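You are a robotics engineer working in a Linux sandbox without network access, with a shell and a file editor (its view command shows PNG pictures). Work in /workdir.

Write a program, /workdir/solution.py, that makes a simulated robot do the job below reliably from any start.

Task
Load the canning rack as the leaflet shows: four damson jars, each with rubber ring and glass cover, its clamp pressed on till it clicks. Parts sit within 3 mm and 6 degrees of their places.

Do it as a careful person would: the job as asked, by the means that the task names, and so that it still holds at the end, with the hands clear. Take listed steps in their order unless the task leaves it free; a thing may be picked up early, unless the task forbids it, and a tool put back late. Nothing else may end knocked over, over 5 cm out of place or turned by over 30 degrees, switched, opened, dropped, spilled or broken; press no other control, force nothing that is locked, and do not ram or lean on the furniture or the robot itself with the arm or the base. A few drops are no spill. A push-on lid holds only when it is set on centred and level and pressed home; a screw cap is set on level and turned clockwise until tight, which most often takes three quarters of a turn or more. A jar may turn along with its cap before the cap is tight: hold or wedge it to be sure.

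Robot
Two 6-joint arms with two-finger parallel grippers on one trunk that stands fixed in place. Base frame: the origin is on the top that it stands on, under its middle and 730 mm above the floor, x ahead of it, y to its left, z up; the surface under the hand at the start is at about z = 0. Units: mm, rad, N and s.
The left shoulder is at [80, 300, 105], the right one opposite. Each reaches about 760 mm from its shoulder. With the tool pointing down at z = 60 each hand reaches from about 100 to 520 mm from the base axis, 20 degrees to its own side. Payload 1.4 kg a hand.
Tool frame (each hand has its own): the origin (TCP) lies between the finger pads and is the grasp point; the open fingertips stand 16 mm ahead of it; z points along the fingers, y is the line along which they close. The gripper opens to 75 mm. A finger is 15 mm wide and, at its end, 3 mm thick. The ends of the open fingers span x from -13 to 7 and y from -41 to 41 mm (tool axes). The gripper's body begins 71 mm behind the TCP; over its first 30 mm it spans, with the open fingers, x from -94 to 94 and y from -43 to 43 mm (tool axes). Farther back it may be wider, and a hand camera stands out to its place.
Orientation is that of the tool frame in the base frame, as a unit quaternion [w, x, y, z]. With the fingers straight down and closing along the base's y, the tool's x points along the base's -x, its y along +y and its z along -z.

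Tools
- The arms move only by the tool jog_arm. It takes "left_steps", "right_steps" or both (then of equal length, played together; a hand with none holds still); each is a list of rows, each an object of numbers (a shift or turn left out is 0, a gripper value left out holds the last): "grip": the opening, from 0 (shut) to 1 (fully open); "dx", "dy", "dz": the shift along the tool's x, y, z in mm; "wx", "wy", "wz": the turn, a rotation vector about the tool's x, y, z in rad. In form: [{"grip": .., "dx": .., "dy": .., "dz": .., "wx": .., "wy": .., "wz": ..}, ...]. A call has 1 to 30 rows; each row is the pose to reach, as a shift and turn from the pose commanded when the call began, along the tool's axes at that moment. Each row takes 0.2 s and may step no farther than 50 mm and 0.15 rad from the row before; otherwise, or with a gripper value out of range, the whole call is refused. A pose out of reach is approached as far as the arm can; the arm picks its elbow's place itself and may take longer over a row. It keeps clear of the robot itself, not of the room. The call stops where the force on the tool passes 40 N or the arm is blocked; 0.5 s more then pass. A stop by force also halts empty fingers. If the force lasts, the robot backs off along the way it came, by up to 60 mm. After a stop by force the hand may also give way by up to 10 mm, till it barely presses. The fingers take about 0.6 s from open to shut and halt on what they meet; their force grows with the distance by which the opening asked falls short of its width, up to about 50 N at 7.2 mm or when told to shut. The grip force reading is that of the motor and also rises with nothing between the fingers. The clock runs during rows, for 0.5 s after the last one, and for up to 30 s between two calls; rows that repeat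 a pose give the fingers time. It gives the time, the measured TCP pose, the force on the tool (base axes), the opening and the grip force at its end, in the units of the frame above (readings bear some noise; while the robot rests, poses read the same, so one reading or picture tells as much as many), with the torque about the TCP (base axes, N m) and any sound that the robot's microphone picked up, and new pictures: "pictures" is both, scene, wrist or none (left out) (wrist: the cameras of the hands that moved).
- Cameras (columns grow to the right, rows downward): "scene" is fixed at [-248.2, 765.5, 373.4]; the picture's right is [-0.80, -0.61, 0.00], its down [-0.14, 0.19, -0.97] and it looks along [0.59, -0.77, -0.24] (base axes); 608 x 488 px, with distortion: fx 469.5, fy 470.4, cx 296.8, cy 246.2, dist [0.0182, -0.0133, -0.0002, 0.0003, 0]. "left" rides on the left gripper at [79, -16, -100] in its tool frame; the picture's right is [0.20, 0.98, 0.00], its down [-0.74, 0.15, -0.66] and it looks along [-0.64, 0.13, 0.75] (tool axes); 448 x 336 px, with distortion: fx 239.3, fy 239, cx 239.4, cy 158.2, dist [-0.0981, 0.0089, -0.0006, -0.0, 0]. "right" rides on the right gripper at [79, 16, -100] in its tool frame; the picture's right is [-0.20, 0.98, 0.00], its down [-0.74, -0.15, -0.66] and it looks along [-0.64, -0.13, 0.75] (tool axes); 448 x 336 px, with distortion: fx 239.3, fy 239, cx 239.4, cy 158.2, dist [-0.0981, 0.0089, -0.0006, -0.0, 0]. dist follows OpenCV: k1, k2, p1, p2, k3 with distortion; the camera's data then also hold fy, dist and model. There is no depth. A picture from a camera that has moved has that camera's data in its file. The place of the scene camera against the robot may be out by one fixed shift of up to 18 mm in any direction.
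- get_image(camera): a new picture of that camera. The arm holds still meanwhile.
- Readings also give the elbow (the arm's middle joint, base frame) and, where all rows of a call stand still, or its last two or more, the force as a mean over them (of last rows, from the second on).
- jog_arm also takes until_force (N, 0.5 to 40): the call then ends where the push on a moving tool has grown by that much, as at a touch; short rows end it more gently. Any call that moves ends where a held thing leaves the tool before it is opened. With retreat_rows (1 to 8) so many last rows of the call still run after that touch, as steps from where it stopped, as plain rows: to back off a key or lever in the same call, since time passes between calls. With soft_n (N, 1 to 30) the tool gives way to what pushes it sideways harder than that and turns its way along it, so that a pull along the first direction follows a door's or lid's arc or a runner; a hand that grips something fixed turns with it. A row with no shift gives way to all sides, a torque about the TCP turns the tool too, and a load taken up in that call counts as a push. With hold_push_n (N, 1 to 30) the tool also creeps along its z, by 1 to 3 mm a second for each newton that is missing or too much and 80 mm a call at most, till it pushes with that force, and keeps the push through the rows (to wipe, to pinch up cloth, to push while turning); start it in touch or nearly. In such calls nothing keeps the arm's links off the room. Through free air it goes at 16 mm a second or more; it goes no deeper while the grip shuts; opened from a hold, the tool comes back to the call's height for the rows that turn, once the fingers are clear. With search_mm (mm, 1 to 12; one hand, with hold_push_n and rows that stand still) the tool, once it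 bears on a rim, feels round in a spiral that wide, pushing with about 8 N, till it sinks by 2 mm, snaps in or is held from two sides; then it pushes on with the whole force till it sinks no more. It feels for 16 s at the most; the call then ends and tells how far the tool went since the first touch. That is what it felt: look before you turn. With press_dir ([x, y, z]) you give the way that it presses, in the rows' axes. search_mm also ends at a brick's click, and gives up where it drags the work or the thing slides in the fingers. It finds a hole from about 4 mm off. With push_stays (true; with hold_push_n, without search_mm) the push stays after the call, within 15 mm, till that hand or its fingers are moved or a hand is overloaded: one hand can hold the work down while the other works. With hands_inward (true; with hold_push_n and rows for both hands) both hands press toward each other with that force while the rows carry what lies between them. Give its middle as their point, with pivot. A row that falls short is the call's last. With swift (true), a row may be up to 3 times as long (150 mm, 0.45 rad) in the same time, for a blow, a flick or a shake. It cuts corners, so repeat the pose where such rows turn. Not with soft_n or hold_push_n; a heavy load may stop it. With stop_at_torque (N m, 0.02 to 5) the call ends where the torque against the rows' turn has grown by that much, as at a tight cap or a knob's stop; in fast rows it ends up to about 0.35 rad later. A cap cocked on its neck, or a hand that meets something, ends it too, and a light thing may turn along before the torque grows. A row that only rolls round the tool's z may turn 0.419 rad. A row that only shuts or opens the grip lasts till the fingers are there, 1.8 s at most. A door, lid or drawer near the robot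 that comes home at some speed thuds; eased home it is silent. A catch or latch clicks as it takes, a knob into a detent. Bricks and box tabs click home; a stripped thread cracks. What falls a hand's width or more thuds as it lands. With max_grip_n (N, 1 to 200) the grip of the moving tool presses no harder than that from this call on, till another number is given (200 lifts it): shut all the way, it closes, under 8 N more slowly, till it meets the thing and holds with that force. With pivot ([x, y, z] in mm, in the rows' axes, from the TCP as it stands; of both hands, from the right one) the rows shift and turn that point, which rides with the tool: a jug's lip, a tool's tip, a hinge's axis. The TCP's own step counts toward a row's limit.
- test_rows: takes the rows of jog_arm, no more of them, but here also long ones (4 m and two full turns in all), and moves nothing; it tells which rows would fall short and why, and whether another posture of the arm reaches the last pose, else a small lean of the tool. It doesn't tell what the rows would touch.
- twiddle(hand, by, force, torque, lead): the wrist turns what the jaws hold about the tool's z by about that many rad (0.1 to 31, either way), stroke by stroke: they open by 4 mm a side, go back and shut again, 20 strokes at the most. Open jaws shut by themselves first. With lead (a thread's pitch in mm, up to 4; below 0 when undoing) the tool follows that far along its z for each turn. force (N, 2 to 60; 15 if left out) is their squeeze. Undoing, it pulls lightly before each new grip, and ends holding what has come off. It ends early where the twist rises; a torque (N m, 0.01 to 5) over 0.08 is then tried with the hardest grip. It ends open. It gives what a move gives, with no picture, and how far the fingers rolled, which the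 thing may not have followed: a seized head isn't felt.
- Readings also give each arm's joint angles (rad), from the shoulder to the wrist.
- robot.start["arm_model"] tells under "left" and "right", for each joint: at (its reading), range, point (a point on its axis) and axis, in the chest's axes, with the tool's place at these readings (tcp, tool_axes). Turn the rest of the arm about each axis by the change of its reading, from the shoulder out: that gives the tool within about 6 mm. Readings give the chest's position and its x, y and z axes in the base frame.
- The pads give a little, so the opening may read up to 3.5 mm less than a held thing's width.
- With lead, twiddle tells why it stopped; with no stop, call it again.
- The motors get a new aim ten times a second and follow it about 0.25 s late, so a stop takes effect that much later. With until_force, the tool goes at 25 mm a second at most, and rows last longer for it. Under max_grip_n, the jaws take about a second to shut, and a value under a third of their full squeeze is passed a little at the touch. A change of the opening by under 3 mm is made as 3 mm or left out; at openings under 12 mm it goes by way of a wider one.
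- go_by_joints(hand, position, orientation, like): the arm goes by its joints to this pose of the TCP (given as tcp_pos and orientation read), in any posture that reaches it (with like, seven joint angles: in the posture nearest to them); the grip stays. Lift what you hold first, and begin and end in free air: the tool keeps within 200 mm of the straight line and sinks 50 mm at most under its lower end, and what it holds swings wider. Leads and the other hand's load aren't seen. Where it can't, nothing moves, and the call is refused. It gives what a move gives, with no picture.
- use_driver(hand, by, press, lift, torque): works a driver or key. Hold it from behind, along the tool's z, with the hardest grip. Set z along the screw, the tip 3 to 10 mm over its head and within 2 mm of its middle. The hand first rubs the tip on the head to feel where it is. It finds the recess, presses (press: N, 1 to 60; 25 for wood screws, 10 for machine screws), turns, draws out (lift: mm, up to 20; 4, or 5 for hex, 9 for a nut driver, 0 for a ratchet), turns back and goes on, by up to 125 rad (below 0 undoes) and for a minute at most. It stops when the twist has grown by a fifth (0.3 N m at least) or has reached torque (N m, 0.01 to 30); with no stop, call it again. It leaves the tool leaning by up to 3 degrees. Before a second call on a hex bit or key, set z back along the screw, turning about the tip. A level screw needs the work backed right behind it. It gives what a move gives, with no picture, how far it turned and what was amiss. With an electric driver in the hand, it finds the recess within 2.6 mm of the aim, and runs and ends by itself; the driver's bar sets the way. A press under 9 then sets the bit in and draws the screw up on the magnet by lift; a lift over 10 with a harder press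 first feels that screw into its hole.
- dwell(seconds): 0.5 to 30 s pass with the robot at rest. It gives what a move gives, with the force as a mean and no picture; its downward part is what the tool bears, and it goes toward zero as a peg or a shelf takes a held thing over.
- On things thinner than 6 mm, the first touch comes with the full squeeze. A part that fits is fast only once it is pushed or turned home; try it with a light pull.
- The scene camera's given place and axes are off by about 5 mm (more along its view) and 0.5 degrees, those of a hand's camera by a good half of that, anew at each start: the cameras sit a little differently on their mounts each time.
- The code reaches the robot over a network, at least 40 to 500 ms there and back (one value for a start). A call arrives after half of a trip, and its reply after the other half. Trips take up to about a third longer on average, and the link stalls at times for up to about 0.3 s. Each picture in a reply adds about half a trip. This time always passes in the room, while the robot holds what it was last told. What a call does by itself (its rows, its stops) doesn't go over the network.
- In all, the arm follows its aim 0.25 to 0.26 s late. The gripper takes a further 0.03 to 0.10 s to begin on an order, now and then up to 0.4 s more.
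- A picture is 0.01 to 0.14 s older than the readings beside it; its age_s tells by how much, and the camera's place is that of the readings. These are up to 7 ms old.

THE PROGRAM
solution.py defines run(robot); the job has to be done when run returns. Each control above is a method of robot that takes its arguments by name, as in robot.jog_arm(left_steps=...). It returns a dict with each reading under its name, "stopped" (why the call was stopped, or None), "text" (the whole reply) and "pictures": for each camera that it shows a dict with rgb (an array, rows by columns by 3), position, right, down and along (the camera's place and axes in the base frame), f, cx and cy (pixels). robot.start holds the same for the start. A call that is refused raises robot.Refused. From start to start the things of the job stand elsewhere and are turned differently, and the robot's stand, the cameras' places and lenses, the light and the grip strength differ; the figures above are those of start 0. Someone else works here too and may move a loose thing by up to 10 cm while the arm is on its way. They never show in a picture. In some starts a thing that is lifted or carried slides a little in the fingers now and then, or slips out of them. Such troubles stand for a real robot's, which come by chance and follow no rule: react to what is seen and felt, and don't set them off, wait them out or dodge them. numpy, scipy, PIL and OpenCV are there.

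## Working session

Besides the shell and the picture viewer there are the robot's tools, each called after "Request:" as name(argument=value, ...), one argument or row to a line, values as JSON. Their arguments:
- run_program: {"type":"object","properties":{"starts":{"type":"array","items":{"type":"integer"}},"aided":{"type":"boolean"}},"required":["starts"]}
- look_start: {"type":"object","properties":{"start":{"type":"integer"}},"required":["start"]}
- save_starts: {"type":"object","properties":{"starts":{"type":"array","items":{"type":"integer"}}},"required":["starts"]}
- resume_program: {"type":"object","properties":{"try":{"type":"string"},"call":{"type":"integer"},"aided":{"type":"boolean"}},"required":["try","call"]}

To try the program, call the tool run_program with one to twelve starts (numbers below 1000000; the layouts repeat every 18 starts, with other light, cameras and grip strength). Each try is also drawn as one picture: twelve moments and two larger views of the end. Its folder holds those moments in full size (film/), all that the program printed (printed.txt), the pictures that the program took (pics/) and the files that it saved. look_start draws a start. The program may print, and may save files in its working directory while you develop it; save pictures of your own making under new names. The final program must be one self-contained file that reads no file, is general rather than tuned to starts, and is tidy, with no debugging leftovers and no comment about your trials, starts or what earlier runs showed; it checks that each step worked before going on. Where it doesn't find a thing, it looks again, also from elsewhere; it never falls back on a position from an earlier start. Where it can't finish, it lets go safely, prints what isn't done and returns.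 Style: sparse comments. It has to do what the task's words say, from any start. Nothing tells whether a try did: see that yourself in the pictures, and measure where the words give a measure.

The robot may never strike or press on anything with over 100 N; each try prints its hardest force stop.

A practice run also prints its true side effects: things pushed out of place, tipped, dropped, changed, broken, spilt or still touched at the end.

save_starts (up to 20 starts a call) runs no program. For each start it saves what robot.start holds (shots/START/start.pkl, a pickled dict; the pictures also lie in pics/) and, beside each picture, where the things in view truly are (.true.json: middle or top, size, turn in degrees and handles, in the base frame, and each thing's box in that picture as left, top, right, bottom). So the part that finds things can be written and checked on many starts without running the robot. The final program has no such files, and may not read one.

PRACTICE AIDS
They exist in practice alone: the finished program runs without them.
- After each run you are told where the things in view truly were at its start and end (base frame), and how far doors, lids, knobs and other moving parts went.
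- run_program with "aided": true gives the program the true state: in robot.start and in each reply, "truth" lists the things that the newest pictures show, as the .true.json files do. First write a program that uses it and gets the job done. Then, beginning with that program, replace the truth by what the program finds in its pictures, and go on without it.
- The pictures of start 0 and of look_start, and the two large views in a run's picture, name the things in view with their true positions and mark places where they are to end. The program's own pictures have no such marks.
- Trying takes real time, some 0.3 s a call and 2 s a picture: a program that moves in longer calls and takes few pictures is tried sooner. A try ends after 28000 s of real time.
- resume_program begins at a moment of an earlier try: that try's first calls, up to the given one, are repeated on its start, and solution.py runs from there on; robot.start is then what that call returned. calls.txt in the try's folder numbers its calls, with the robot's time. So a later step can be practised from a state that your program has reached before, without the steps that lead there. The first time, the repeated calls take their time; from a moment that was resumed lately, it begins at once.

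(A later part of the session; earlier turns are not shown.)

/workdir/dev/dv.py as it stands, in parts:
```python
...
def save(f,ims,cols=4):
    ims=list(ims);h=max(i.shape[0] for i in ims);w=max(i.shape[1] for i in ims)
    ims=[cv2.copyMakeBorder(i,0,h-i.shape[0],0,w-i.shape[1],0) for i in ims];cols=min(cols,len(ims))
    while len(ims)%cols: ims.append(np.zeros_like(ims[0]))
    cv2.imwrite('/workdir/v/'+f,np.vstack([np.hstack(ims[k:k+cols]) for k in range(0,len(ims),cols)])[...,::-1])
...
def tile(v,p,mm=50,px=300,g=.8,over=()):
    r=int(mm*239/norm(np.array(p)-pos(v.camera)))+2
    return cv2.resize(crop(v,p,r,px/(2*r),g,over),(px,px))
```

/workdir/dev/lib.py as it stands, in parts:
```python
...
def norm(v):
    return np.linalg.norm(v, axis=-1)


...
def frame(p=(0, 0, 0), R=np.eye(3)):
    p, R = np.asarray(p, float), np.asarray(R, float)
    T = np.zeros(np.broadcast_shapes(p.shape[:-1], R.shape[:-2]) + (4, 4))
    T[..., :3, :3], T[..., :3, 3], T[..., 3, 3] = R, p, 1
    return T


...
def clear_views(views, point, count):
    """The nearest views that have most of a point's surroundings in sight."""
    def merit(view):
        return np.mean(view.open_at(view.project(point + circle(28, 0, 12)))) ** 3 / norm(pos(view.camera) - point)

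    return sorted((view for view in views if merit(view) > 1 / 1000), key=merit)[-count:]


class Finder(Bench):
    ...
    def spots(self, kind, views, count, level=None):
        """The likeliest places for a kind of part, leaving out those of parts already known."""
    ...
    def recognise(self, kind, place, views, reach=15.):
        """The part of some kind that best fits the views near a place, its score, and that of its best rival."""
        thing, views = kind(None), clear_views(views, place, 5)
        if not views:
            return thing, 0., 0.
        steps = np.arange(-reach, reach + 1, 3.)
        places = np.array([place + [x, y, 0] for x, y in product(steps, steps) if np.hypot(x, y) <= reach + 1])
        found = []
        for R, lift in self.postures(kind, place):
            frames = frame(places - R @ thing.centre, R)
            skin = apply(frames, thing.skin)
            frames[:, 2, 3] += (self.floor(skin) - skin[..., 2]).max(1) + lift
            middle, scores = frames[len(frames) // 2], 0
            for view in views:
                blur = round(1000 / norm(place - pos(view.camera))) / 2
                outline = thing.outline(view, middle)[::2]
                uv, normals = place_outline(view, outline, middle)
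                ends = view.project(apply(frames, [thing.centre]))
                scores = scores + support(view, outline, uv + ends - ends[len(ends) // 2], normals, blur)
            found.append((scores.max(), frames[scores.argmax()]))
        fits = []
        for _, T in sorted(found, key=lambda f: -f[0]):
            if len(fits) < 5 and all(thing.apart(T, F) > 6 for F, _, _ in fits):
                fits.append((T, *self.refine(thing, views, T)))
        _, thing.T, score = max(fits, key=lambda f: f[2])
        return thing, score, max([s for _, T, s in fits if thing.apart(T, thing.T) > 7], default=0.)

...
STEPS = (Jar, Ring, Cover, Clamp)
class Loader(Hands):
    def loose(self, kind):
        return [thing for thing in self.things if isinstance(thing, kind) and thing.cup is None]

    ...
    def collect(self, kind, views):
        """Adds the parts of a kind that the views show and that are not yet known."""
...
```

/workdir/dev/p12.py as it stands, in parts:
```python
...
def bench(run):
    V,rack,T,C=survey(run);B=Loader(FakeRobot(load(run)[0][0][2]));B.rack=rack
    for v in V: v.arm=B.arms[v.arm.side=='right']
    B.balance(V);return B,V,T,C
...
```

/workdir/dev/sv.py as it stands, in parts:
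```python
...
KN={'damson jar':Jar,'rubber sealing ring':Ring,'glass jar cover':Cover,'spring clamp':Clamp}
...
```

```bash
cd /workdir && cat src/g_bench.py src/h_plan.py src/i_hands.py
```

```text
# ---------------------------------------------------------------- the bench

BOARD_HALF = (177., 470.)


class Bench:
    """The robot with what it knows of the things before it."""

    def __init__(self, robot):
        self.arms = [Arm(robot, 'left'), Arm(robot, 'right')]
        self.rng = np.random.default_rng(1)
        self.rack = None
        self.things, self.fixtures = [], []
        self.unknown_height = 100.
        self.sightings = []

    def other(self, arm):
        return self.arms[arm is self.arms[0]]

    @property
    def furniture(self):
        """The robot's mast and feet, and the leaflet."""
        solids = [Solid(frame([15, 0, 0]), 0, 70, 55), Solid(frame(MAST[0], aligning(UP, MAST[1] - MAST[0])), 0, 900, 32)]
        solids += [Solid(arm.nominal_base, -105, -101, 0, (40, 102)) for arm in self.arms]
        if self.rack is None:
            return solids + [Solid(frame([800, 0, 0]), 0, 300, 0, (290, 900))]
        foot = self.rack @ frame([BOARD_HALF[0] - 4, 345, -PLATE_Z], about(1, .61))
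        return solids + [Solid(foot @ frame([90, 0, 0]), -20, 335, 0, (90, 228))]

    def solids(self, skip=()):
        solids = [Solid(frame(), -500, self.unknown_height, 3000)] + self.furniture
        if self.rack is not None:
            solids.append(Solid(self.rack, -100, BOARD_Z - PLATE_Z, 0, BOARD_HALF))
            solids.append(Solid(self.rack, -8, CUP_HEIGHT, PLATE_RADIUS))
            solids += [Solid(self.rack @ frame([0, y, 0]), 0, 56 - PLATE_Z, 0, (32, 6)) for y in (-110, 110)]
        return solids + self.fixtures + [thing.solid() for thing in self.things if thing not in skip]

    def space(self, arm, skip=(), gap=None, held=None):
        other = self.other(arm)
        return Space(arm, self.solids(skip), arm_balls(other, other.parked, OPENING), gap, held)

    def travel(self, arm, goal, space=None, speed=35.):
        """Through free air to the given joint angles."""
        other = self.other(arm)
        space = space or self.space(arm)
        space = Space(arm, space.solids, arm_balls(other, other.angles, other.gap), space.gap, space.held)
        for _ in range(3):
            path = space.route(arm.angles, goal, self.rng)
            if path is None:
                raise Trouble('no clear way')
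            if arm.follow(path[1:] if len(path) > 1 else path, speed):
                return
        raise Trouble('the arm was stopped on its way')

    def park(self, arm):
        if np.abs(arm.angles - arm.parked).max() > .1:
            self.travel(arm, arm.parked)

    def vantages(self, arm, target, distance, slant=40., spread=(50, 25), count=3000, margin=25):
        """Joint poses from which the camera has the target in the clear part of its picture."""
        rng = self.rng
        heading, lean = rng.uniform(0, 2 * np.pi, count), np.radians(slant) * np.sqrt(rng.uniform(0, 1, count))
        ray = np.c_[np.sin(lean) * np.cos(heading), np.sin(lean) * np.sin(heading), -np.cos(lean)]
        aim = unit(np.c_[rng.uniform(-1, 1, (count, 2)) * spread / 239 + [-.04, -.33], np.ones(count)])
        R = turn(ray * rng.uniform(0, 2 * np.pi, (count, 1))) @ aligning(aim, ray)
        a = arm.solve(frame(target - ray * rng.uniform(*distance, (count, 1)), R) @ inv(arm.mount))
        a = a[(arm.room(a) > .08) & (np.abs(a[:, 4]) < .8)][:300]
        return a[self.space(arm).clearance(a) > margin] if len(a) else a

    def look_from(self, arm, choices):
        """A view from the first of the joint poses that the arm can get to."""
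        for a in choices[:5]:
            try:
                self.travel(arm, a)
                return arm.look()
            except Trouble:
                continue
        return None

    def views_of(self, points, distance, times, slant=35.):
        """Views that show each of some points a few times, from different sides."""
        poses, owners, eyes, shown = [], [], [], []
        for arm in self.arms:
            targets = points[self.rng.integers(len(points), size=6000)]
            a = self.vantages(arm, targets, distance, slant, count=len(targets))
            cameras = forward(arm.base, a) @ arm.mount
            view = arm.view or arm.look()
            poses += list(a)
            owners += [arm] * len(a)
            eyes += list(pos(cameras))
            shown += list(view.open_at(view.project(apply(inv(cameras), points), np.eye(4))))
        if not poses:
            return []
        rays = np.array(eyes)[:, None] - points
        worth = np.array(shown) * np.clip((1.45 * distance[1] - norm(rays)) / (.45 * distance[1]), 0, 1)
        rays, need, picked = unit(rays), np.full(len(points), float(times)), []
        while len(picked) < 40:
            gain = np.minimum(worth, need) @ need
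            k = gain.argmax()
            if gain[k] < max(.4, len(points) / 60):
                break
            picked.append(k)
            need = np.maximum(need - worth[k], 0)
            worth = worth * np.minimum(norm(rays - rays[k]) / .6 + (worth[k] < .3), 1)
        views = []
        for arm in sorted(self.arms, key=lambda arm: -norm(arm.angles - arm.parked)):
            own = [poses[k] for k in picked if owners[k] is arm]
            if own:
                self.park(self.other(arm))
                views += self.tour(arm, own)
        return views

    def tour(self, arm, poses):
        views = []
        while poses:
            a = poses.pop(int(np.argmin(norm(poses - arm.angles))))
            views += filter(None, [self.look_from(arm, [a])])
        return views

    def ground(self, step, margin):
        """A grid over the board and the table round it."""
        reach = np.array(BOARD_HALF) + margin
        points = apply(self.rack, [[x, y, 0] for x, y in product(*(np.arange(-r, r + 1, step) for r in reach))])
        near = np.min([norm(points - pos(arm.base)) for arm in self.arms], 0) < 680
        return points[near & (points[:, 0] > 50) & np.all([s.distance(points + [0, 0, 40]) > 0 for s in self.furniture], 0)]

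    def note_rack(self, view):
        T = sight_rack(view, self.rack)
        if T is not None:
            self.sightings.append((view, inv(view.camera) @ T))
        return T

    def find_rack(self, arm):
        for x, y in product((360, 260, 460), (0, 180, -180, 360, -360)):
            choices = self.vantages(arm, np.array([x, y, PLATE_Z]), (230, 300))
            view = self.look_from(arm, choices[np.argsort(norm(choices - arm.angles))])
            T = view and sight_rack(view)
            if T is not None:
                return max((T @ frame(R=about(2, k * np.pi / 2)) for k in range(4)), key=lambda F: F[0, 0])
        return None

    def tune(self):
        """Find the rack, and by it each arm's errors."""
        for arm in self.arms[::-1]:
            self.park(arm)
        views = []
        for arm in self.arms:
            if self.rack is None:
                T = self.find_rack(arm)
                if T is None:
                    self.park(arm)
                    continue
                self.rack = frame([T[0, 3], T[1, 3], PLATE_Z], about(2, np.arctan2(T[1, 0], T[0, 0])))
            choices = self.vantages(arm, pos(self.rack), (190, 290), 45)
            picked = [choices[np.argmin(norm(choices - arm.angles))]]
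            while len(picked) < 7:
                apart = norm((choices[:, None] - picked) * [1, 2, 2, 1.5, 1, .5]).min(1)
                picked.append(choices[np.argsort(-apart)[len(choices) // 20]])
            own = self.tour(arm, picked)
            arm.mount, share = find_mount(own)
            for view in own:
                view.update()
                self.note_rack(view)
            self.rack, error = calibrate(self.arms, self.sightings, self.rack)
            say('tune', arm.side, share, len(self.sightings), error, pos(self.rack), np.degrees(arm.offsets))
            self.park(arm)
            views += own
        for view in views:
            view.update()
        return views


# ----------------------------------------------------------------- planning

RELAY_COST = 2.5


def way_out(tools):
    """The direction nearest to straight up in which open fingers slide off a part."""
    closing = tools[..., :3, 1]
    return unit(UP - closing[..., 2:] * closing)


def held_balls(thing):
    """Balls that fill a held part, in the tool's frame."""
    points = apply(inv(thing.hold), np.r_[thing.corners, [thing.centre]])
    return np.c_[points, np.r_[np.zeros(len(points) - 1), min(thing.radius, (thing.high - thing.low) / 2)]]


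class Planner(Finder):
    def effort(self, arm, tools, gap, skip, leeway=0):
        """How awkward each tool frame is for an arm; infinite where it can't be had."""
        a, over = arm.solve(tools), arm.solve(shifted(tools, 30 * way_out(tools)))
        room = np.minimum(arm.room(a), arm.room(over) + .02)
        can = (room > .03 - .02 * leeway) & (tools[..., 2, 2] < -.45)
        cost = np.full(room.shape, np.inf)
        if can.any():
            space = self.space(arm, skip, gap)
            clear, a = np.minimum(space.clearance(a[can]), space.clearance(over[can]) - 3), a[can]
            cost[can] = np.where(clear > -.5 - leeway, (angle_between(tools[can][:, :3, 2], -UP) / 50) ** 2 + .5 * a[:, 4] ** 2
                                 + .08 * a[:, 5] ** 2 + 2 * np.exp(-room[can] / .07) + np.exp(-clear / 2)
                                 + 2 * np.exp(-body_distance(arm, a) / 20), np.inf)
        return cost

    def ways(self, arm, thing, frames):
        """For a part at each of some frames and for each hold: the least effort, and the tool frame for it."""
        holds = thing.holds
        tools = frames[:, None, None] @ thing.turns[:, None] @ holds.frames
        cost = np.empty(tools.shape[:3])
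        for gap, k in product(set(holds.gaps), range(len(frames))):
            own = holds.gaps == gap
            cost[k][:, own] = self.effort(arm, tools[k][:, own], gap, [thing])
        best = cost.argmin(1)
        return cost.min(1) + holds.costs / 2, tools[np.arange(len(frames))[:, None], best, np.arange(best.shape[1])]

    def ends(self, thing, goal):
        """By arm and hold: the effort of taking a part, that of setting it at its goal, and the tool frame to take it."""
        costs, tools = map(np.array, zip(*(self.ways(arm, thing, np.array([thing.T, goal])) for arm in self.arms)))
        if isinstance(thing, Clamp):
            costs[:, 1, angle_between(thing.holds.frames[:, :3, 2], -UP) > 37] = np.inf
        return costs[:, 0], costs[:, 1], tools[:, 0]

    def free_places(self, thing, count=8):
        """Well spread places on the board with room for a hand around them."""
        grid = apply(self.rack, list(product(np.arange(-135, 136, 15), np.arange(-420, 421, 15), [BOARD_Z - PLATE_Z])))
        solids = self.solids([thing])
        room = np.min([s.distance(grid + [0, 0, 12]) for s in solids if s.distance(grid + [0, 0, 60]).max() > 200], 0)
        merit = np.minimum(room, 85) - norm(grid[:, :2] - [280, 0]) / 25
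        places = []
        while len(places) < count and np.any(room > 46):
            places.append(grid[np.argmax(np.where(room > 46, merit, -np.inf))])
            room = np.where(norm(grid - places[-1]) < 75, 0, room)
        return np.array(places).reshape(-1, 3)

    def plan(self, thing, goal):
        """The first move that brings a part to its goal: arm, hold, tool frame, and where it is put down."""
        first, last, tools = self.ends(thing, goal)
        total, stops = (first + last)[:, None], [goal]
        if total.min() > RELAY_COST + 1:
            relays = np.array([thing.resting(place, R) for place in self.free_places(thing) for R in thing.rests])
            if len(relays):
                at = np.array([self.ways(arm, thing, relays)[0] for arm in self.arms])
                onward = RELAY_COST + (at + last[:, None]).min((0, 2))
                between = (at[:, :, None] + at[:, None]).min((0, 3))
                onward = np.minimum(onward, RELAY_COST + (between + onward).min(1))
                total = np.concatenate([total, first[:, None] + at + onward[:, None]], 1)
                stops += list(relays)
        side, stop, hold = np.unravel_index(total.argmin(), total.shape)
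        if np.isinf(total.min()):
            raise Trouble(f'no way to take the {thing.name} there')
        return self.arms[side], hold, tools[side, hold], None if stop == 0 else stops[stop]


# ------------------------------------------------------- taking and placing

def in_hand(thing, view):
    """The hold as the camera shows it, and how well that fits."""
    T, share = seek(thing, [view], view.tool @ inv(thing.hold), np.kron(np.eye(2), rot(view.tool)) * thing.slack,
                    apply(view.tool, [[0, 0, 10]])[0])
    return inv(T) @ view.tool, share


class Hands(Planner):
    def hover(self, arm, tool, space, rise):
        """Brings the hand to a pose over a tool frame, no higher than it can reach."""
        for part in (1, .85, .7):
            over = shifted(tool, part * rise * way_out(tool))
            a = arm.solve(over)
            if arm.room(a) > -.02 and space.clearance(a) > 0:
                self.park(self.other(arm))
                self.travel(arm, a, space)
                arm.settle(over, across=2.5, height=3, tilt=2, tries=2)
                return over
        raise Trouble('no room for the hand')

    def depth_in(self, thing, tool):
        """How far the open fingers have to rise to clear a part."""
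        up = way_out(tool)
        tips = apply(tool, [[x, 0, FINGERTIP] for x in (-6.5, 6.5)])
        return (apply(thing.T, thing.corners) @ up).max() - (tips @ up).min()

    def approach(self, arm, thing, tool, gap):
        """Brings open fingers to a tool frame at a part, going by a look from just above."""
        hold = inv(thing.T) @ tool
        if abs(arm.gap - gap) > 3:
            arm.grip(gap)
        depth = min(self.depth_in(thing, tool), thing.high - thing.low + 8)
        self.hover(arm, tool, self.space(arm), depth + 20)
        view = arm.look()
        T, share = seek(thing, [view], thing.T, self.doubt(thing, 3), thing.middle)
        say('locate', thing.name, share, 'moved', pos(T) - pos(thing.T), 'to', pos(T))
        note('fit', n=view.n, kind=thing.name, T=T)
        if share < thing.sure:
            raise Missing(f'the {thing.name} is not there')
        change, thing.T = inv(thing.T) @ T, T
        tool = T @ hold
        if norm(pos(change)) > 5 or norm(turn_vec(rot(change))) > .15 or np.isinf(self.effort(arm, tool[None], gap, [thing], 2)):
            raise Moved(f'the {thing.name} lies otherwise')
        self.descend(arm, tool, depth)
        return tool, depth

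    def descend(self, arm, tool, depth):
        for left in (depth + 3, depth / 2, 0):
            goal = shifted(tool, left * way_out(tool))
            if not arm.straight(goal, 10):
                raise Trouble('the hand met something')
            arm.settle(goal, (0, 0, 10), across=.9, height=1.2 if left == 0 else 2.5, tilt=1.5, tries=5)

    def take(self, arm, thing, k, tool):
        """Takes a part up by one of its holds."""
        tool, depth = self.approach(arm, thing, tool, thing.holds.gaps[k])
        off = inv(tool) @ arm.pose
        thing.hold = inv(thing.T) @ tool @ frame(pos(off) * [1, 0, 1], about(1, turn_vec(rot(off))[1]))
        thing.width = thing.holds.widths[k]
        arm.grip(0, thing.squeeze)
        say('shut', arm.gap, 'off', pos(off), np.degrees(turn_vec(rot(off))), TRUTH(thing, arm))
        if abs(arm.gap - thing.width) > 2.5 + thing.width / 20:
            self.let_go(arm, thing.holds.gaps[k], depth + 15)
            raise Missing(f'the fingers missed the {thing.name}')
        arm.held = thing
        arm.straight(shifted(arm.pose, 25 * way_out(tool)), 10)

    def let_go(self, arm, gap, rise):
        arm.held = None
        arm.grip(gap)
        self.rise(arm, rise)

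    def rise(self, arm, height):
        for part in (1, .6, .3):
            goal = shifted(arm.pose, part * height * way_out(arm.pose))
            if np.all(arm.room(arm.line(arm.pose, goal)[1:]) > -.05):
                return arm.straight(goal, 10)

    def setting(self, arm, thing, goal, near=None):
        """The tool frame that sets a held part at its goal, if need be with the part a little askew."""
        for askew in (0, 2, 4, 7, 10):
            leans = moved(goal, np.c_[np.zeros((8, 3)), circle(askew, 0, 8)], pos(goal))[:8 if askew else 1]
            tools = (leans[:, None] @ (thing.turns if near is None else thing.fine_turns) @ thing.hold).reshape(-1, 4, 4)
            change = 0 if near is None else norm(turn_vec(rot(tools) @ rot(near).T))
            if near is not None:
                tools, change = tools[np.argsort(change)[:150]], np.sort(change)[:150]
            cost = self.effort(arm, tools, arm.gap + 8, [thing], 3) + 8 * change
            if cost.min() < np.inf:
                return tools[cost.argmin()]
        raise Trouble(f'the {thing.name} lies awkwardly in the hand')

    def as_seen(self, view, goal):
        """A frame on the rack, corrected by where a view has the rack."""
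        T = track_rack(view, self.rack)
        return goal if T is None else shifted(goal, pos(T @ inv(self.rack) @ goal) - pos(goal))

    def put(self, arm, thing, goal, on_rack=False):
        """Lowers a held part onto a frame; tells by how much it stayed above it."""
        sunk = thing.sunk if on_rack else 0.
        tool = self.setting(arm, thing, goal)
        for _ in range(3):
            self.hover(arm, tool, self.space(arm, [thing], held=held_balls(thing)), sunk + 22)
            view = arm.look()
            seen, share = in_hand(thing, view)
            off = inv(thing.hold) @ seen
            say('in hand', share, pos(off), np.degrees(turn_vec(rot(off))), 'gap', arm.gap, 'at', (view.tool @ inv(seen) @ np.r_[thing.centre, 1])[:3], TRUTH(thing, arm))
            note('fit', n=view.n, kind=thing.name, T=view.tool @ inv(seen))
            if share > thing.sure:
                thing.hold = seen
            hidden = apply(view.tool @ inv(thing.hold), thing.corners)
            aimed = self.as_seen(view.without(hidden), goal) if on_rack else goal
            before, tool = tool, self.setting(arm, thing, aimed, tool)
            if norm(turn_vec(rot(tool) @ rot(before).T)) < .08 and norm(pos(tool) - pos(before)) < 8:
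                break
        foot = apply(inv(thing.hold), [[0, 0, thing.low]])[0]
        entry = shifted(tool, [0, 0, sunk])
        start = arm.above(entry, 4.5)
        arm.straight(shifted(start, [0, 0, 2]), 8)
        ok = arm.settle(start, foot, across=.5, height=1.5, tilt=1.5, tries=12)
        say('entry', ok, apply(arm.pose, [foot])[0] - apply(start, [foot])[0], 'want', pos(aimed), TRUTH(thing, arm, 1))
        arm.sink((apply(arm.pose, [foot]) - apply(entry, [foot]))[0, 2] + 2.5, touching=True)
        if sunk:
            arm.straight(shifted(tool, [0, 0, -2.5]), 6, touching=True)
        say('down', apply(arm.pose, [foot])[0] - apply(tool, [foot])[0], arm.force, TRUTH(thing, arm, 1))
        thing.T = tool @ inv(thing.hold)
        return (apply(arm.pose, [foot]) - apply(tool, [foot]))[0, 2]

    def release(self, arm):
        self.let_go(arm, min(arm.gap + (6 if arm.gap < 8 else 14), OPENING), self.depth_in(arm.held, arm.pose) + 20)

    def unseat(self, ring, goal):
        """Tips a ring over its stand's boss, which leaves no room for a finger inside it."""
        choices = []
        for arm, k, flip, lean in product(self.arms, range(4), (0, 180), (-15, 0, 15)):
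            axes = rot(self.rack) @ about(2, k * np.pi / 2)
            R = axes @ tool_axes(0, lean, flip)
            tool = frame(ring.middle - 8.5 * R[:, 2], R)
            tipped, leaning = (frame(ring.middle + axes @ [0, -10.3, lift], axes @ about(0, np.radians(tilt)))
                               for lift, tilt in ((5, 15), (0, 28)))
            tipped = tipped @ inv(frame(ring.middle, axes)) @ tool
            leaning = leaning @ frame(-ring.centre)
            cost = self.effort(arm, np.array([tool, tipped]), OPENING, [ring]).sum()
            if cost < np.inf:
                first, last = self.ways(arm, ring, np.array([leaning, goal]))[0]
                cost += np.min(first + np.minimum(last, 2 * RELAY_COST))
            choices.append((cost, arm, tool, tipped, leaning, axes[:, 1]))
        cost, arm, tool, tipped, leaning, raised = min(choices, key=lambda c: c[0])
        say('unseat', cost, arm.side, raised)
        if np.isinf(cost):
            raise Trouble('no way to take the ring')
        before = ring.middle
        self.approach(arm, ring, tool, OPENING)
        arm.grip(55, 6)
        tipped = shifted(tipped, pos(arm.pose) - pos(tool))
        arm.straight(shifted(tipped, 10.3 * raised), 6)
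        arm.settle(shifted(tipped, 10.3 * raised), (0, 0, 8.5), across=2.5, height=1.2, tilt=2.5, tries=2)
        say('tipped', arm.gap, TRUTH(ring, arm, 1))
        arm.straight(tipped, 2, touching=True)
        say('shifted', arm.gap, pos(arm.pose) - pos(tipped), TRUTH(ring, arm, 1))
        self.let_go(arm, OPENING, 30)
        ring.T = shifted(leaning, ring.middle - before)
        say('leaning', ring.middle, TRUTH(ring, arm, 1))

    def fetch(self, thing, goal):
        """Gets a part into a hand that can set it at its goal, putting it down on the way if no one hold will do."""
        for _ in range(9):
            try:
                if isinstance(thing, Ring) and thing.on_stand:
                    self.unseat(thing, goal)
                arm, k, tool, stop = self.plan(thing, goal)
                say('---', thing.name, thing.middle, arm.side, 'hold', k, 'lean', angle_between(tool[:3, 2], -UP), 'stop', None if stop is None else (pos(stop), angle_between(stop[:3, 2], UP)))
                self.take(arm, thing, k, tool)
            except Moved:
                continue
            if stop is None:
                return arm
            self.put(arm, thing, stop)
            self.release(arm)
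        raise Trouble(f'the {thing.name} did not get there')

    def set_aside(self, arm):
        """Puts down what a hand still holds, on a free place if it can."""
        thing = arm.held
        self.rise(arm, 30)
        rests = [thing.resting(place, R) for place in self.free_places(thing) for R in thing.rests]
        costs = [self.effort(arm, rest @ thing.turns @ thing.hold, arm.gap + 14, [thing]).min() for rest in rests]
        for k in [k for k in np.argsort(costs)[:3] if costs[k] < np.inf]:
            try:
                self.put(arm, thing, rests[k])
                return self.release(arm)
            except Trouble:
                if not arm.held:
                    raise
        arm.sink(min(arm.pose[2, 3], 150), until_force=10.)
        thing.T = arm.pose @ inv(thing.hold)
        self.release(arm)
```

```bash
cd /workdir && cat dev/build.sh dev/aid.py dev/rec.py dev/p19.py dev/p12.py dev/sv.py dev/dv.py dev/o.sh dev/state2.sh dev/fits.py; ls runs | tail -15
```

```text
#!/bin/sh
# build.sh [extra files]: dev build (extra files may override run)
cd /workdir
cat src/*.py dev/aid.py "$@" dev/rec.py > solution.py
(cat src/*.py; echo 'say=note=keep=TRUTH=lambda *a,**k:None') > dev/lib.py
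python3 -m py_compile solution.py


class Tr:
    def __init__(s,t):
        s.t=t;s.name=t['name'];s.c=np.array(t['centre'],float)
    def solid(s):
        if 'jar' in s.name and 'cover' not in s.name: return Solid(frame(s.c),-40,36,30 if s.t['tilt']<5 else 45)
        return Solid(frame(s.c),-30,15 if 'clamp' in s.name else 5,36 if 'clamp' in s.name else 29)
def alltruth():
    out={}
    for name,kw,d in REC:
        for t in d.get('truth') or []:
            if t['name'] in('damson jar','rubber sealing ring','glass jar cover','spring clamp'): out[t['name'],tuple(np.round(np.array(t['centre'])/8))]=t
    return [Tr(t) for t in out.values()]
def near(robot,name,p):
    L=[t for t in robot.truth if t['name']==name];t=min(L,key=lambda t:norm(np.array(t['centre'])-p));return t
def tt(t): return f"{t['centre']} tilt {t['tilt']} yaw {t['yaw']} z {t['foot_top_z']} size {t['size']}"
def keep(B):
    say('STATE',repr([[np.round(a.offsets,5).tolist(),np.round(a.mount,5).tolist(),np.round(a.command,5).tolist(),np.round(a.base,6).tolist()] for a in B.arms]+[np.round(B.rack,5).tolist()]))

def heading(A,p): return np.degrees(np.arctan2(p[1]-300*A.sign,p[0]-60))
def restore(B,S):
    for a,s in zip(B.arms,S):
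        a.offsets,a.mount,a.command,a.base=map(np.array,s);a.doubt=.3
    B.rack=np.array(S[2]);B.surveyed=True
def snap(robot,A,name,tag=''):
    v=A.look();t=near(robot,name,pos(A.pose));say(tag,'tcp',pos(A.pose),'gap',A.gap,'F',A.force,tt(t),A.sounds);A.sounds='';return t
def goto(B,A,G,skip=(),held=None):
    a=A.solve(G)
    if A.room(a)<0: raise Trouble(f'no ik {np.degrees(a)}')
    B.travel(A,a,Space(A,B.solids(skip),B.other(A),held=held));A.settle(G)
def rackerr(B,A):
    T=sight_rack(A.look(),B.rack);return B.rack if T is None else T
def closeups(B,A,p,n=4,dist=(125,150),slant=65):
    ch=B.vantages(A,p,dist,slant,(30,20),6000,10)
    cams=pos(forward(A.base,ch)@A.mount);pk=[int(np.argmax(cams[:,2]))]
    while len(pk)<n: pk.append(int(np.argmax(norm(cams[:,None]-cams[pk]).min(1))))
    for k in pk: B.look_from(A,[ch[k]])
NAMES={'jar':'damson jar','ring':'rubber sealing ring','cover':'glass jar cover','clamp':'spring clamp'}
def TRUTH(thing,arm,look=0,own=0):
    if not arm.robot.truth: return ''
    if look: arm.look()
    L=[t for t in arm.robot.truth if t['name']==NAMES[thing.name]]
    if not L: return 'TRUE none'
    t=min(L,key=lambda t:norm(np.array(t['centre'])-(thing.middle if own else pos(arm.pose))));return f"TRUE {t['centre']} t{t['tilt']} y{t['yaw']}"
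def at(B,K,c,R=np.eye(3)):
    t=K(None);t.T=frame(np.array(c,float)-R@t.centre,R);B.things.append(t);return t
def furnish(B,rx,ry):
    for x,y in product((-85,15),(-190,-285)): at(B,Ring,[rx+x,ry+y,27.25]);B.fixtures.append(Solid(frame([rx+x,ry+y,0]),12,31,21.3))
    for x,y in (-85,395),(15,395),(115,295),(115,195): at(B,Cover,[rx+x,ry+y,28.5]);B.fixtures.append(Solid(frame([rx+x,ry+y,0]),12,26,19))
def of(B,K): return [t for t in B.things if type(t) is K]
def lying(yaw,s=1): return about(2,np.radians(yaw))@about(0,-s*np.pi/2)

def keep(B):
    d=dict(arms=[{k:getattr(a,k) for k in ('offsets','mount','command','base','tint','play','doubt','barred')} for a in B.arms],rack=B.rack,
           things=[(type(t).__name__,{k:(('ref',B.things.index(v)) if isinstance(v,Thing) else v) for k,v in t.__dict__.items()}) for t in B.things],fix=[f.__dict__ for f in B.fixtures],extra=getattr(B,'extra',None))
    note('state',data=pickle.dumps(d));say('KEPT')
def restore2(B,S):
    import base64;d=pickle.loads(base64.b64decode(S));B.rack=d['rack'];B.unknown_height=0.;B.extra=d['extra']
    for a,s in zip(B.arms,d['arms']): a.__dict__.update(s)
    B.things=[globals()[k](None) for k,_ in d['things']]
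    for t,(_,s) in zip(B.things,d['things']): t.__dict__.update({k:(B.things[v[1]] if isinstance(v,tuple) and v and v[0]=='ref' else v) for k,v in s.items()})
    B.fixtures=[]
    for s in d['fix']: f=Solid(frame(),0,1);f.__dict__.update(s);B.fixtures.append(f)
def cupaim(B,cup):
    def f(view,goal):
        T=track_rack(view,B.rack);say('rack',None if T is None else pos(T)-pos(B.rack))
        return goal if T is None else shifted(goal,apply(T,[cup])[0]-apply(B.rack,[cup])[0])
    return f


# ---- dev recorder
import pickle, sys, time, traceback
np.set_printoptions(precision=2, suppress=True, linewidth=200)
REC = []
class Rec:
    def __init__(s, robot):
        s.r = robot; s.start = robot.start; s.Refused = robot.Refused; s.truth = robot.start.get('truth'); s.n = 0
        REC.append(('start', {}, s.slim(robot.start)))
    def slim(s, d):
        d = dict(d)
        d['pictures'] = {c: dict(p, rgb=cv2.imencode('.png', np.asarray(p['rgb']))[1]) for c, p in (d.get('pictures') or {}).items()}
        return d
    def __getattr__(s, name):
        def call(**kw):
            d = getattr(s.r, name)(**kw); s.n += 1
            REC.append((name, kw, s.slim(d)))
            if d.get('truth'): s.truth = d['truth']
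            return d
        return call
NOTES = []
def note(tag, **kw):
    NOTES.append((len(REC) - 1, tag, kw))
OUT = []
def say(*a):
    OUT.append(f'[{len(REC)-1}] ' + ' '.join(str(np.round(x, 2)) if isinstance(x, (float, np.floating)) else str(x) for x in a))
_init = View.__init__
def _vinit(self, picture, arm):
    _init(self, picture, arm); self.n = len(REC) - 1
    note('view', side=arm.side, unc=self.uncorrected, offsets=arm.offsets.copy(), mount=arm.mount.copy(), base=arm.base.copy(), gap=arm.gap)
View.__init__ = _vinit
_run = run
def run(robot):
    t0 = time.process_time()
    try: _run(Rec(robot))
    except Exception:
        OUT.append(traceback.format_exc()); print(traceback.format_exc()[-900:])
    OUT.append(f'cpu {time.process_time()-t0:.0f}')
    pickle.dump((REC, NOTES), open('log.pkl', 'wb')); open('out.txt', 'w').write('\n'.join(OUT) + '\n')
import sys,time;sys.path.insert(0,'/workdir/dev')
from p12 import *
import lib
for run in sys.argv[1:]:
    B,V,T,C=bench(run);out=[];t0=time.time()
    for K in STEPS:
        L=[];lib.say=lambda *a:L.append(a);B.collect(K,V);out.append('|'+K.name)
        for _,n,s,m,tl in L:
            t=min([t for t in T if KN[t['name']] is K],key=lambda t:norm((t['c']-m)[:2]));e=norm(t['c']-m);dt=tl-t['tilt']
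            out.append(f'{s:.2f}'[1:].lstrip('0')+('X' if e>30 else f'(e{e:.0f} t{dt:.0f})' if e>3.5 or abs(dt)>3.5 else '')+('' if any(norm(x.middle-m)<.01 for x in B.things) else '-'))
    print(run[4:],f'{time.time()-t0:.0f}s',len(B.fixtures),*out)
import sys,time;sys.path.insert(0,'/workdir/dev')
from sv import *
def bench(run):
    V,rack,T,C=survey(run);B=Loader(FakeRobot(load(run)[0][0][2]));B.rack=rack
    for v in V: v.arm=B.arms[v.arm.side=='right']
    B.balance(V);return B,V,T,C
if __name__=='__main__':
  for run in sys.argv[1:]:
    B,V,T,C=bench(run);print(run)
    for K,n in((Jar,5),(Ring,5),(Cover,5),(Clamp,9)):
        t0=time.time();out=[];fs=[]
        for p in B.spots(K,V,n):
            th,s,r=B.recognise(K,p,V);t=min([t for t in T if KN[t['name']] is K],key=lambda t:norm((t['c']-p)[:2]))
            d=norm((t['c']-p)[:2]);fs.append((s,th))
            out.append(f"{s:.2f}/{r:.2f}"+(f"(d{d:.0f} e{norm(th.middle-t['c']):.0f} t{th.tilt-t['tilt']:.0f})" if d<30 else 'X'))
        B.things+=[th for s,th in sorted(fs,key=lambda f:-f[0])[:4]]
        print(' ',K.name,f'{time.time()-t0:.0f}s',*out)
import sys;sys.path.insert(0,'/workdir/dev')
from dv import *
KN={'damson jar':Jar,'rubber sealing ring':Ring,'glass jar cover':Cover,'spring clamp':Clamp}
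RACK={0:(377,-100),6:(377,-100),7:(377,-100),17:(377,-100),1:(327,-50),8:(327,-50),2:(377,0),4:(377,0),5:(377,0),15:(377,0),3:(377,100),9:(377,-200),10:(377,-200),11:(377,-200),16:(377,-200),12:(377,50),14:(377,50),13:(377,-50)}
def survey(run):
    REC,N=load(run);s=[kw for n,t,kw in N if t=='survey'][0];V=views(run,set(s['views']))
    T={}
    for _,_,d in REC:
        for t in d.get('truth') or []:
            if t['name'] in KN: T[t['name'],tuple(t['centre'])]=t
    off=np.r_[pos(s['rack'])[:2]-RACK[int(run.split('start')[1])%18],0]
    for t in T.values(): t['c']=np.array(t['centre'])+off
    return V,s['rack'],list(T.values()),[kw for n,t,kw in N if t=='close']
if __name__=='__main__':
    V,rack,T,_=survey(sys.argv[1])
    X,Y=np.meshgrid(np.arange(700,20,-1.),np.arange(rack[1,3]+620,rack[1,3]-620,-1.),indexing='ij');P=np.stack([X,Y,X*0+20],-1)
    S=[];cnt=0
    for v in V:
        uv=v.project(P);ok=v.open_at(uv)&(norm(P-pos(v.camera))<420);im=sample(v.rgb,uv).astype(np.float16);im[~ok]=np.nan;S.append(im[::2,::2]);cnt=cnt+ok
    M=np.nan_to_num(np.nanmedian(np.array(S).astype(np.float32),0)).astype(np.uint8)
    save('a.png',[big(M,1.3),big(cv2.applyColorMap((cnt[::2,::2]*20).clip(0,255).astype(np.uint8),2)[...,::-1],1.3)],2)
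    save('b.png',[big(v.rgb,.5) for v in V],8)
import sys,pickle,types
sys.path.insert(0,'/workdir/dev')
from lib import *
np.set_printoptions(precision=2, suppress=True, linewidth=200)
def dec(p): return dict(p,rgb=cv2.imdecode(p['rgb'],1)) if np.ndim(p['rgb'])<3 else p
class FakeRobot:
    def __init__(s,start): s.start=start
def load(run):
    REC,NOTES=pickle.load(open(f'/workdir/runs/{run}/log.pkl','rb'));return REC,NOTES
def views(run,want=None):
    REC,NOTES=load(run);out=[]
    for n,tag,kw in NOTES:
        if tag!='view' or (want is not None and n not in want): continue
        A=Arm(FakeRobot(REC[0][2]),kw['side']);A.offsets=kw['offsets'];A.mount=kw['mount'];A.gap=kw['gap'];A.base=kw.get('base',A.base)
        d=REC[n][2];v=View(dec(d['pictures'][kw['side']]),A);v.uncorrected=kw['unc'];v.update();v.n=n;v.truth=d.get('truth');v.reply=d;out.append(v)
    return out
def shot(s,side):
    st=pickle.load(open(f'/workdir/shots/{s}/start.pkl','rb'));A=Arm(FakeRobot(st),side);return View(st['pictures'][side],A)
def poly(im,uv,col=(0,255,0),sc=1,closed=True,o=(0,0)):
    cv2.polylines(im,[np.round(((np.clip(uv,-3000,3000)-o+.5)*sc-.5)*8).astype(np.int32)],closed,col,1,cv2.LINE_AA,3)
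def dotsat(im,uv,col=(0,255,0),sc=1,o=(0,0),r=1):
    for p in np.reshape(uv,(-1,2)): cv2.circle(im,tuple(np.round(((np.clip(p,-3000,3000)-o+.5)*sc-.5)*8).astype(int).tolist()),int(r*8),col,-1,cv2.LINE_AA,3)
def big(rgb,sc,gamma=1): return cv2.resize((255*(rgb/255.)**gamma).astype(np.uint8),None,fx=sc,fy=sc,interpolation=cv2.INTER_CUBIC)
def label(im,t,at=(3,14)): cv2.putText(im,str(t),at,0,0.5,(255,255,0),1);return im
def save(f,ims,cols=4):
    ims=list(ims);h=max(i.shape[0] for i in ims);w=max(i.shape[1] for i in ims)
    ims=[cv2.copyMakeBorder(i,0,h-i.shape[0],0,w-i.shape[1],0) for i in ims];cols=min(cols,len(ims))
    while len(ims)%cols: ims.append(np.zeros_like(ims[0]))
    cv2.imwrite('/workdir/v/'+f,np.vstack([np.hstack(ims[k:k+cols]) for k in range(0,len(ims),cols)])[...,::-1])
def grid(im,sc,o=(0,0),step=20):
    for x in range(-(-int(o[0])//step)*step,int(o[0]+im.shape[1]/sc),step):
        X=int((x-o[0]+.5)*sc);cv2.line(im,(X,0),(X,8),(255,255,0));cv2.putText(im,str(x),(X+2,18),0,.35,(255,255,0))
        for y in range(-(-int(o[1])//step)*step,int(o[1]+im.shape[0]/sc),step):
            Y=int((y-o[1]+.5)*sc);cv2.circle(im,(X,Y),1,(255,255,0),-1);cv2.putText(im,str(y),(2,Y),0,.35,(255,255,0))
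    return im
def crop(v,p,r=45,sc=5,g=.8,over=()):
    c=v.project(np.array(p,float));o=np.round(c-r).astype(int)
    im=cv2.copyMakeBorder(v.rgb,400,400,400,400,0)[o[1]+400:o[1]+400+2*r,o[0]+400:o[0]+400+2*r]
    im=big(im,sc,g)
    for th,T,col in over:
        ol=th.outline(v,T);uv=v.project(apply(T,ol[:,:3]));dotsat(im,uv[v.open_at(uv)],col,sc,o,1)
    return label(im,v.n)
def tile(v,p,mm=50,px=300,g=.8,over=()):
    r=int(mm*239/norm(np.array(p)-pos(v.camera)))+2
    return cv2.resize(crop(v,p,r,px/(2*r),g,over),(px,px))
#!/bin/sh
grep -v STATE /workdir/runs/$1/out.txt | sed 's/ size.*//; s/; the commanded.*one//; s/stopped in row//; s/  */ /g; s/\.0\([],]\)/\1/g' | cut -c1-${2:-200}
#!/bin/sh
# state2.sh run call -> dev/st2.py   (call = number in out.txt)
cd /workdir; python3 -c "
import pickle,base64
R,N=pickle.load(open('runs/$1/log.pkl','rb'));print('STATE2=',base64.b64encode([k['data'] for n,t,k in N if t=='state' and n==$2][-1]))" > dev/st2.py
import sys
sys.path.insert(0,'/workdir/dev')
from dv import *
K={'jar':Jar,'ring':Ring,'cover':Cover,'clamp':Clamp}
def show(run,kind=None,lo=0,hi=10**9,out='a.png',px=380,cols=4,mm=55,g=.75,mx=12):
    REC,N=load(run);F=[kw for n,t,kw in N if t=='fit' and (kind in (None,kw['kind'])) and lo<=kw['n']<=hi][:mx]
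    V={v.n:v for v in views(run,{f['n'] for f in F})};ims=[]
    for f in F:
        th=K[f['kind']](f['T']);ims.append(tile(V[f['n']],th.middle,mm,px,g,[(th,th.T,(0,255,0))]))
    save(out,ims,cols)
if __name__=='__main__':
    a=sys.argv;show(a[1],None if a[2]=='-' else a[2],*map(int,a[3:5]))
025_start2
026_start2
027_start2
028_start14
028_start3
029_start18
029_start21
029_start23
029_start25
029_start26
029_start27
029_start28
029_start29
029_start30
029_start32
```

```bash
cd /workdir && python3 - <<'E'
import re
p='src/h_find.py';s=open(p).read()
s=s.replace("thing, views = kind(None), clear_views(views, place, 5)","thing, views = kind(frame(place)), clear_views(views, place, 5)")
open(p,'w').write(s)
E
sh dev/build.sh
cat > dev/p20.py <<'E'
import sys,time;sys.path.insert(0,'/workdir/dev')
from p12 import *
import lib
for run in sys.argv[1:]:
    B,V,T,C=bench(run);t0=time.time()
    for K in STEPS[:3]: B.collect(K,V)
    print(run,f'{time.time()-t0:.0f}s',[len(B.loose(K)) for K in STEPS]);t0=time.time()
    TC=[t for t in T if KN[t['name']] is Clamp]
    print('   true',[(t['c'].round().tolist(),t['tilt']) for t in TC])
    out=[]
    for p in B.spots(Clamp,V,9):
        t=min(TC,key=lambda t:norm((t['c']-p)[:2]));d=norm((t['c']-p)[:2])
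        th,s,r=B.recognise(Clamp,p,V,24);e=norm(t['c']-th.middle)
        out.append(f"{s:.2f}/{r:.2f}(d{d:.0f} e{e:.0f} t{th.tilt-t['tilt']:.0f})" if d<45 else f'{s:.2f}X{p[:2].round() if s>.15 else ""}')
    print('  ',f'{time.time()-t0:.0f}s',*out,flush=True)
E
(python3 dev/p20.py 029_start18 029_start21 029_start23 029_start25 029_start26 > /tmp/a.txt 2>&1 &  python3 dev/p20.py 029_start27 029_start28 029_start29 029_start30 029_start32 > /tmp/b.txt 2>&1; wait); cat /tmp/a.txt /tmp/b.txt
```

```text
029_start18 11s [4, 4, 4, 0]
   true [([220.0, -491.0, 19.0], 90), ([370.0, -476.0, 19.0], 90), ([549.0, -433.0, 17.0], 91), ([462.0, -389.0, 19.0], 90)]
   16s 0.46/0.20(d3 e3 t0) 0.12X 0.36/0.19(d5 e2 t1) 0.46/0.26(d5 e2 t-0) 0.42/0.10(d3 e3 t-0) 0.19/0.15(d40 e25 t-4) 0.58X[ 226. -719.] 0.14X 0.23X[ 351. -712.]
029_start21 12s [4, 4, 4, 0]
   true [([203.0, -370.0, 17.0], 180), ([515.0, -244.0, 19.0], 90), ([568.0, -76.0, 17.0], 180), ([533.0, 48.0, 19.0], 90)]
   22s 0.48/0.19(d12 e1 t-1) 0.37/0.20(d3 e1 t-0) 0.08X 0.04/-0.01(d38 e22 t0) 0.01X 0.11X 0.54/0.44(d2 e3 t-5) 0.14X 0.22X[513.  94.]
029_start23 12s [4, 4, 4, 0]
   true [([178.0, -371.0, 7.0], 90), ([404.0, -397.0, 19.0], 90), ([545.0, -253.0, 19.0], 110), ([475.0, -334.0, 19.0], 90)]
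   9s 0.46/0.27(d31 e13 t0) 0.37/0.26(d4 e1 t0) 0.46/0.33(d5 e2 t-0) 0.11X 0.41/0.39(d8 e21 t69) 0.03/-0.01(d42 e16 t-0) 0.00X 0.16/0.11(d39 e12 t0) 0.09X
029_start25 11s [4, 4, 4, 0]
   true [([192.0, -203.0, 14.0], 98), ([447.0, -310.0, 19.0], 90), ([496.0, -540.0, 19.0], 90), ([536.0, -298.0, 19.0], 90), ([185.0, -141.0, 17.0], 180)]
   16s 0.30X[ 372. -720.] 0.46/0.24(d6 e1 t-0) 0.15X 0.46/0.21(d1 e2 t0) 0.46/0.19(d19 e1 t-0) 0.38/0.08(d11 e2 t1) 0.05/0.02(d37 e51 t-79) 0.00X 0.13/0.12(d37 e12 t0)
029_start26 10s [4, 4, 4, 0]
   true [([135.0, -486.0, 15.0], 99), ([406.0, -215.0, 19.0], 90), ([463.0, -297.0, 19.0], 90), ([439.0, -515.0, 18.0], 109)]
   15s 0.08X 0.31/0.22(d13 e1 t0) 0.21X[ 481. -671.] 0.46/0.30(d12 e1 t-6) 0.05X 0.10X 0.40/0.15(d3 e1 t-0) 0.22X[ 441. -671.] 0.09X
029_start27 11s [4, 4, 4, 0]
   true [([177.0, -605.0, 7.0], 90), ([333.0, -596.0, 29.0], 0), ([461.0, -570.0, 19.0], 90), ([536.0, -567.0, 19.0], 90)]
   18s 0.38/0.17(d23 e2 t0) 0.50/0.27(d16 e3 t1) 0.54/0.52(d8 e6 t23) 0.37X[ 522. -821.] 0.19X[ 562. -820.] 0.20/0.13(d40 e23 t-1) 0.50/0.37(d23 e3 t1) 0.37/0.15(d17 e2 t0) 0.03X
029_start28 12s [4, 4, 4, 0]
   true [([232.0, -445.0, 19.0], 90), ([497.0, -656.0, 19.0], 90), ([472.0, -515.0, 19.0], 90), ([480.0, -383.0, 19.0], 90)]
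   15s 0.39/0.24(d4 e2 t4) 0.42/0.18(d4 e1 t0) 0.50/0.23(d5 e2 t-0) 0.14X 0.33/0.18(d3 e1 t0) 0.24/0.08(d39 e62 t-5) 0.11X 0.00X 0.18X[240. 417.]
029_start29 12s [4, 4, 4, 0]
   true [([192.0, -351.0, 15.0], 99), ([496.0, -446.0, 19.0], 90), ([432.0, -587.0, 19.0], 90), ([542.0, -636.0, 19.0], 90)]
   14s 0.45/0.37(d10 e1 t-0) 0.53/0.24(d9 e1 t0) 0.33/0.17(d3 e1 t-0) 0.35/0.27(d4 e2 t0) 0.25/0.11(d40 e10 t0) 0.10X 0.00X 0.20/0.13(d43 e26 t-6) 0.20X[ 545. -821.]
029_start30 11s [4, 4, 4, 0]
   true [([209.0, -253.0, 18.0], 94), ([545.0, -357.0, 19.0], 90), ([462.0, -326.0, 19.0], 90), ([477.0, -145.0, 19.0], 90)]
   16s 0.53/0.19(d11 e3 t-1) 0.46/0.23(d2 e1 t0) 0.43/0.13(d3 e1 t0) 0.35/0.28(d5 e3 t2) 0.17/0.04(d37 e8 t0) 0.15/0.11(d27 e24 t88) 0.12/0.12(d42 e20 t1) 0.36X[ 227. -570.] 0.15X
029_start32 11s [4, 4, 4, 0]
   true [([194.0, -239.0, 14.0], 76), ([376.0, -420.0, 15.0], 122), ([503.0, -337.0, 19.0], 90), ([463.0, -199.0, 19.0], 90), ([469.0, -287.0, 19.0], 90), ([461.0, -275.0, 19.0], 90)]
   16s 0.45/0.26(d3 e1 t0) 0.44/0.19(d6 e1 t-0) 0.21/0.19(d6 e3 t-8) 0.21X[ 376. -570.] 0.46/0.23(d7 e2 t-2) 0.20/0.09(d41 e14 t-0) 0.07/0.04(d38 e15 t14) 0.18/0.15(d36 e7 t-0) 0.14/0.14(d40 e20 t90)
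```

```bash
cd /workdir && cat > dev/p21.py <<'E'
import sys,time;sys.path.insert(0,'/workdir/dev')
from p12 import *
ims=[]
for run,p in (('029_start21',(568,-76)),('029_start23',(178,-371)),('029_start23',(545,-253)),('029_start26',(135,-486)),('029_start26',(439,-515)),('029_start32',(376,-420))):
    B,V,T,C=bench(run);t=min([t for t in T if KN[t['name']] is Clamp],key=lambda t:norm(t['c'][:2]-p))
    W=clear_views(V,t['c'],5);th,s,r=B.recognise(Clamp,t['c']*[1,1,0]+[0,0,18],V,12)
    print(run,t['c'],t['tilt'],t['yaw'],t['size'],len(W),s,r,th.middle,th.tilt)
    row=[tile(v,t['c'],55,220,.8,[(th,th.T,(0,255,0))] if k%2 else []) for k,v in enumerate(W[::-1])]
    ims+=row+[np.zeros((220,220,3),np.uint8)]*(5-len(row))
save('a.png',ims,5)
E
python3 dev/p21.py
```

```text
029_start21 [567.68 -76.23  17.  ] 180 112.0 [66.0, 14.0, 33.0] 5 0.4605354455122404 0.2246896214860558 [567.39 -76.4   15.65] 179.23299443422118
029_start23 [ 178.06 -370.89    7.  ] 90 7.0 [66.0, 14.0, 33.0] 2 0.4046289449802597 0.3928913176363312 [ 176.36 -384.27   23.58] 159.24725675747945
029_start23 [ 545.06 -252.89   19.  ] 110 123.0 [66.0, 14.0, 33.0] 5 0.45049615425431033 0.4090640651184499 [ 545.33 -253.4    18.41] 102.65944222199587
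029_start26 [ 135.07 -485.92   15.  ] 99 -1.0 [66.0, 14.0, 33.0] 3 0.45897531930733787 0.28775625111754083 [ 136.11 -486.29   13.95] 93.38650151380072
029_start26 [ 439.07 -514.92   18.  ] 109 36.0 [66.0, 14.0, 33.0] 3 0.4437431488954964 0.2603694799228948 [ 441.63 -513.53   18.57] 106.3134391207569
029_start32 [ 375.69 -420.17   15.  ] 122 2.0 [66.0, 14.0, 33.0] 5 0.46061428559016726 0.20027434840962183 [ 376.11 -422.02   15.44] 119.70153393055523
```

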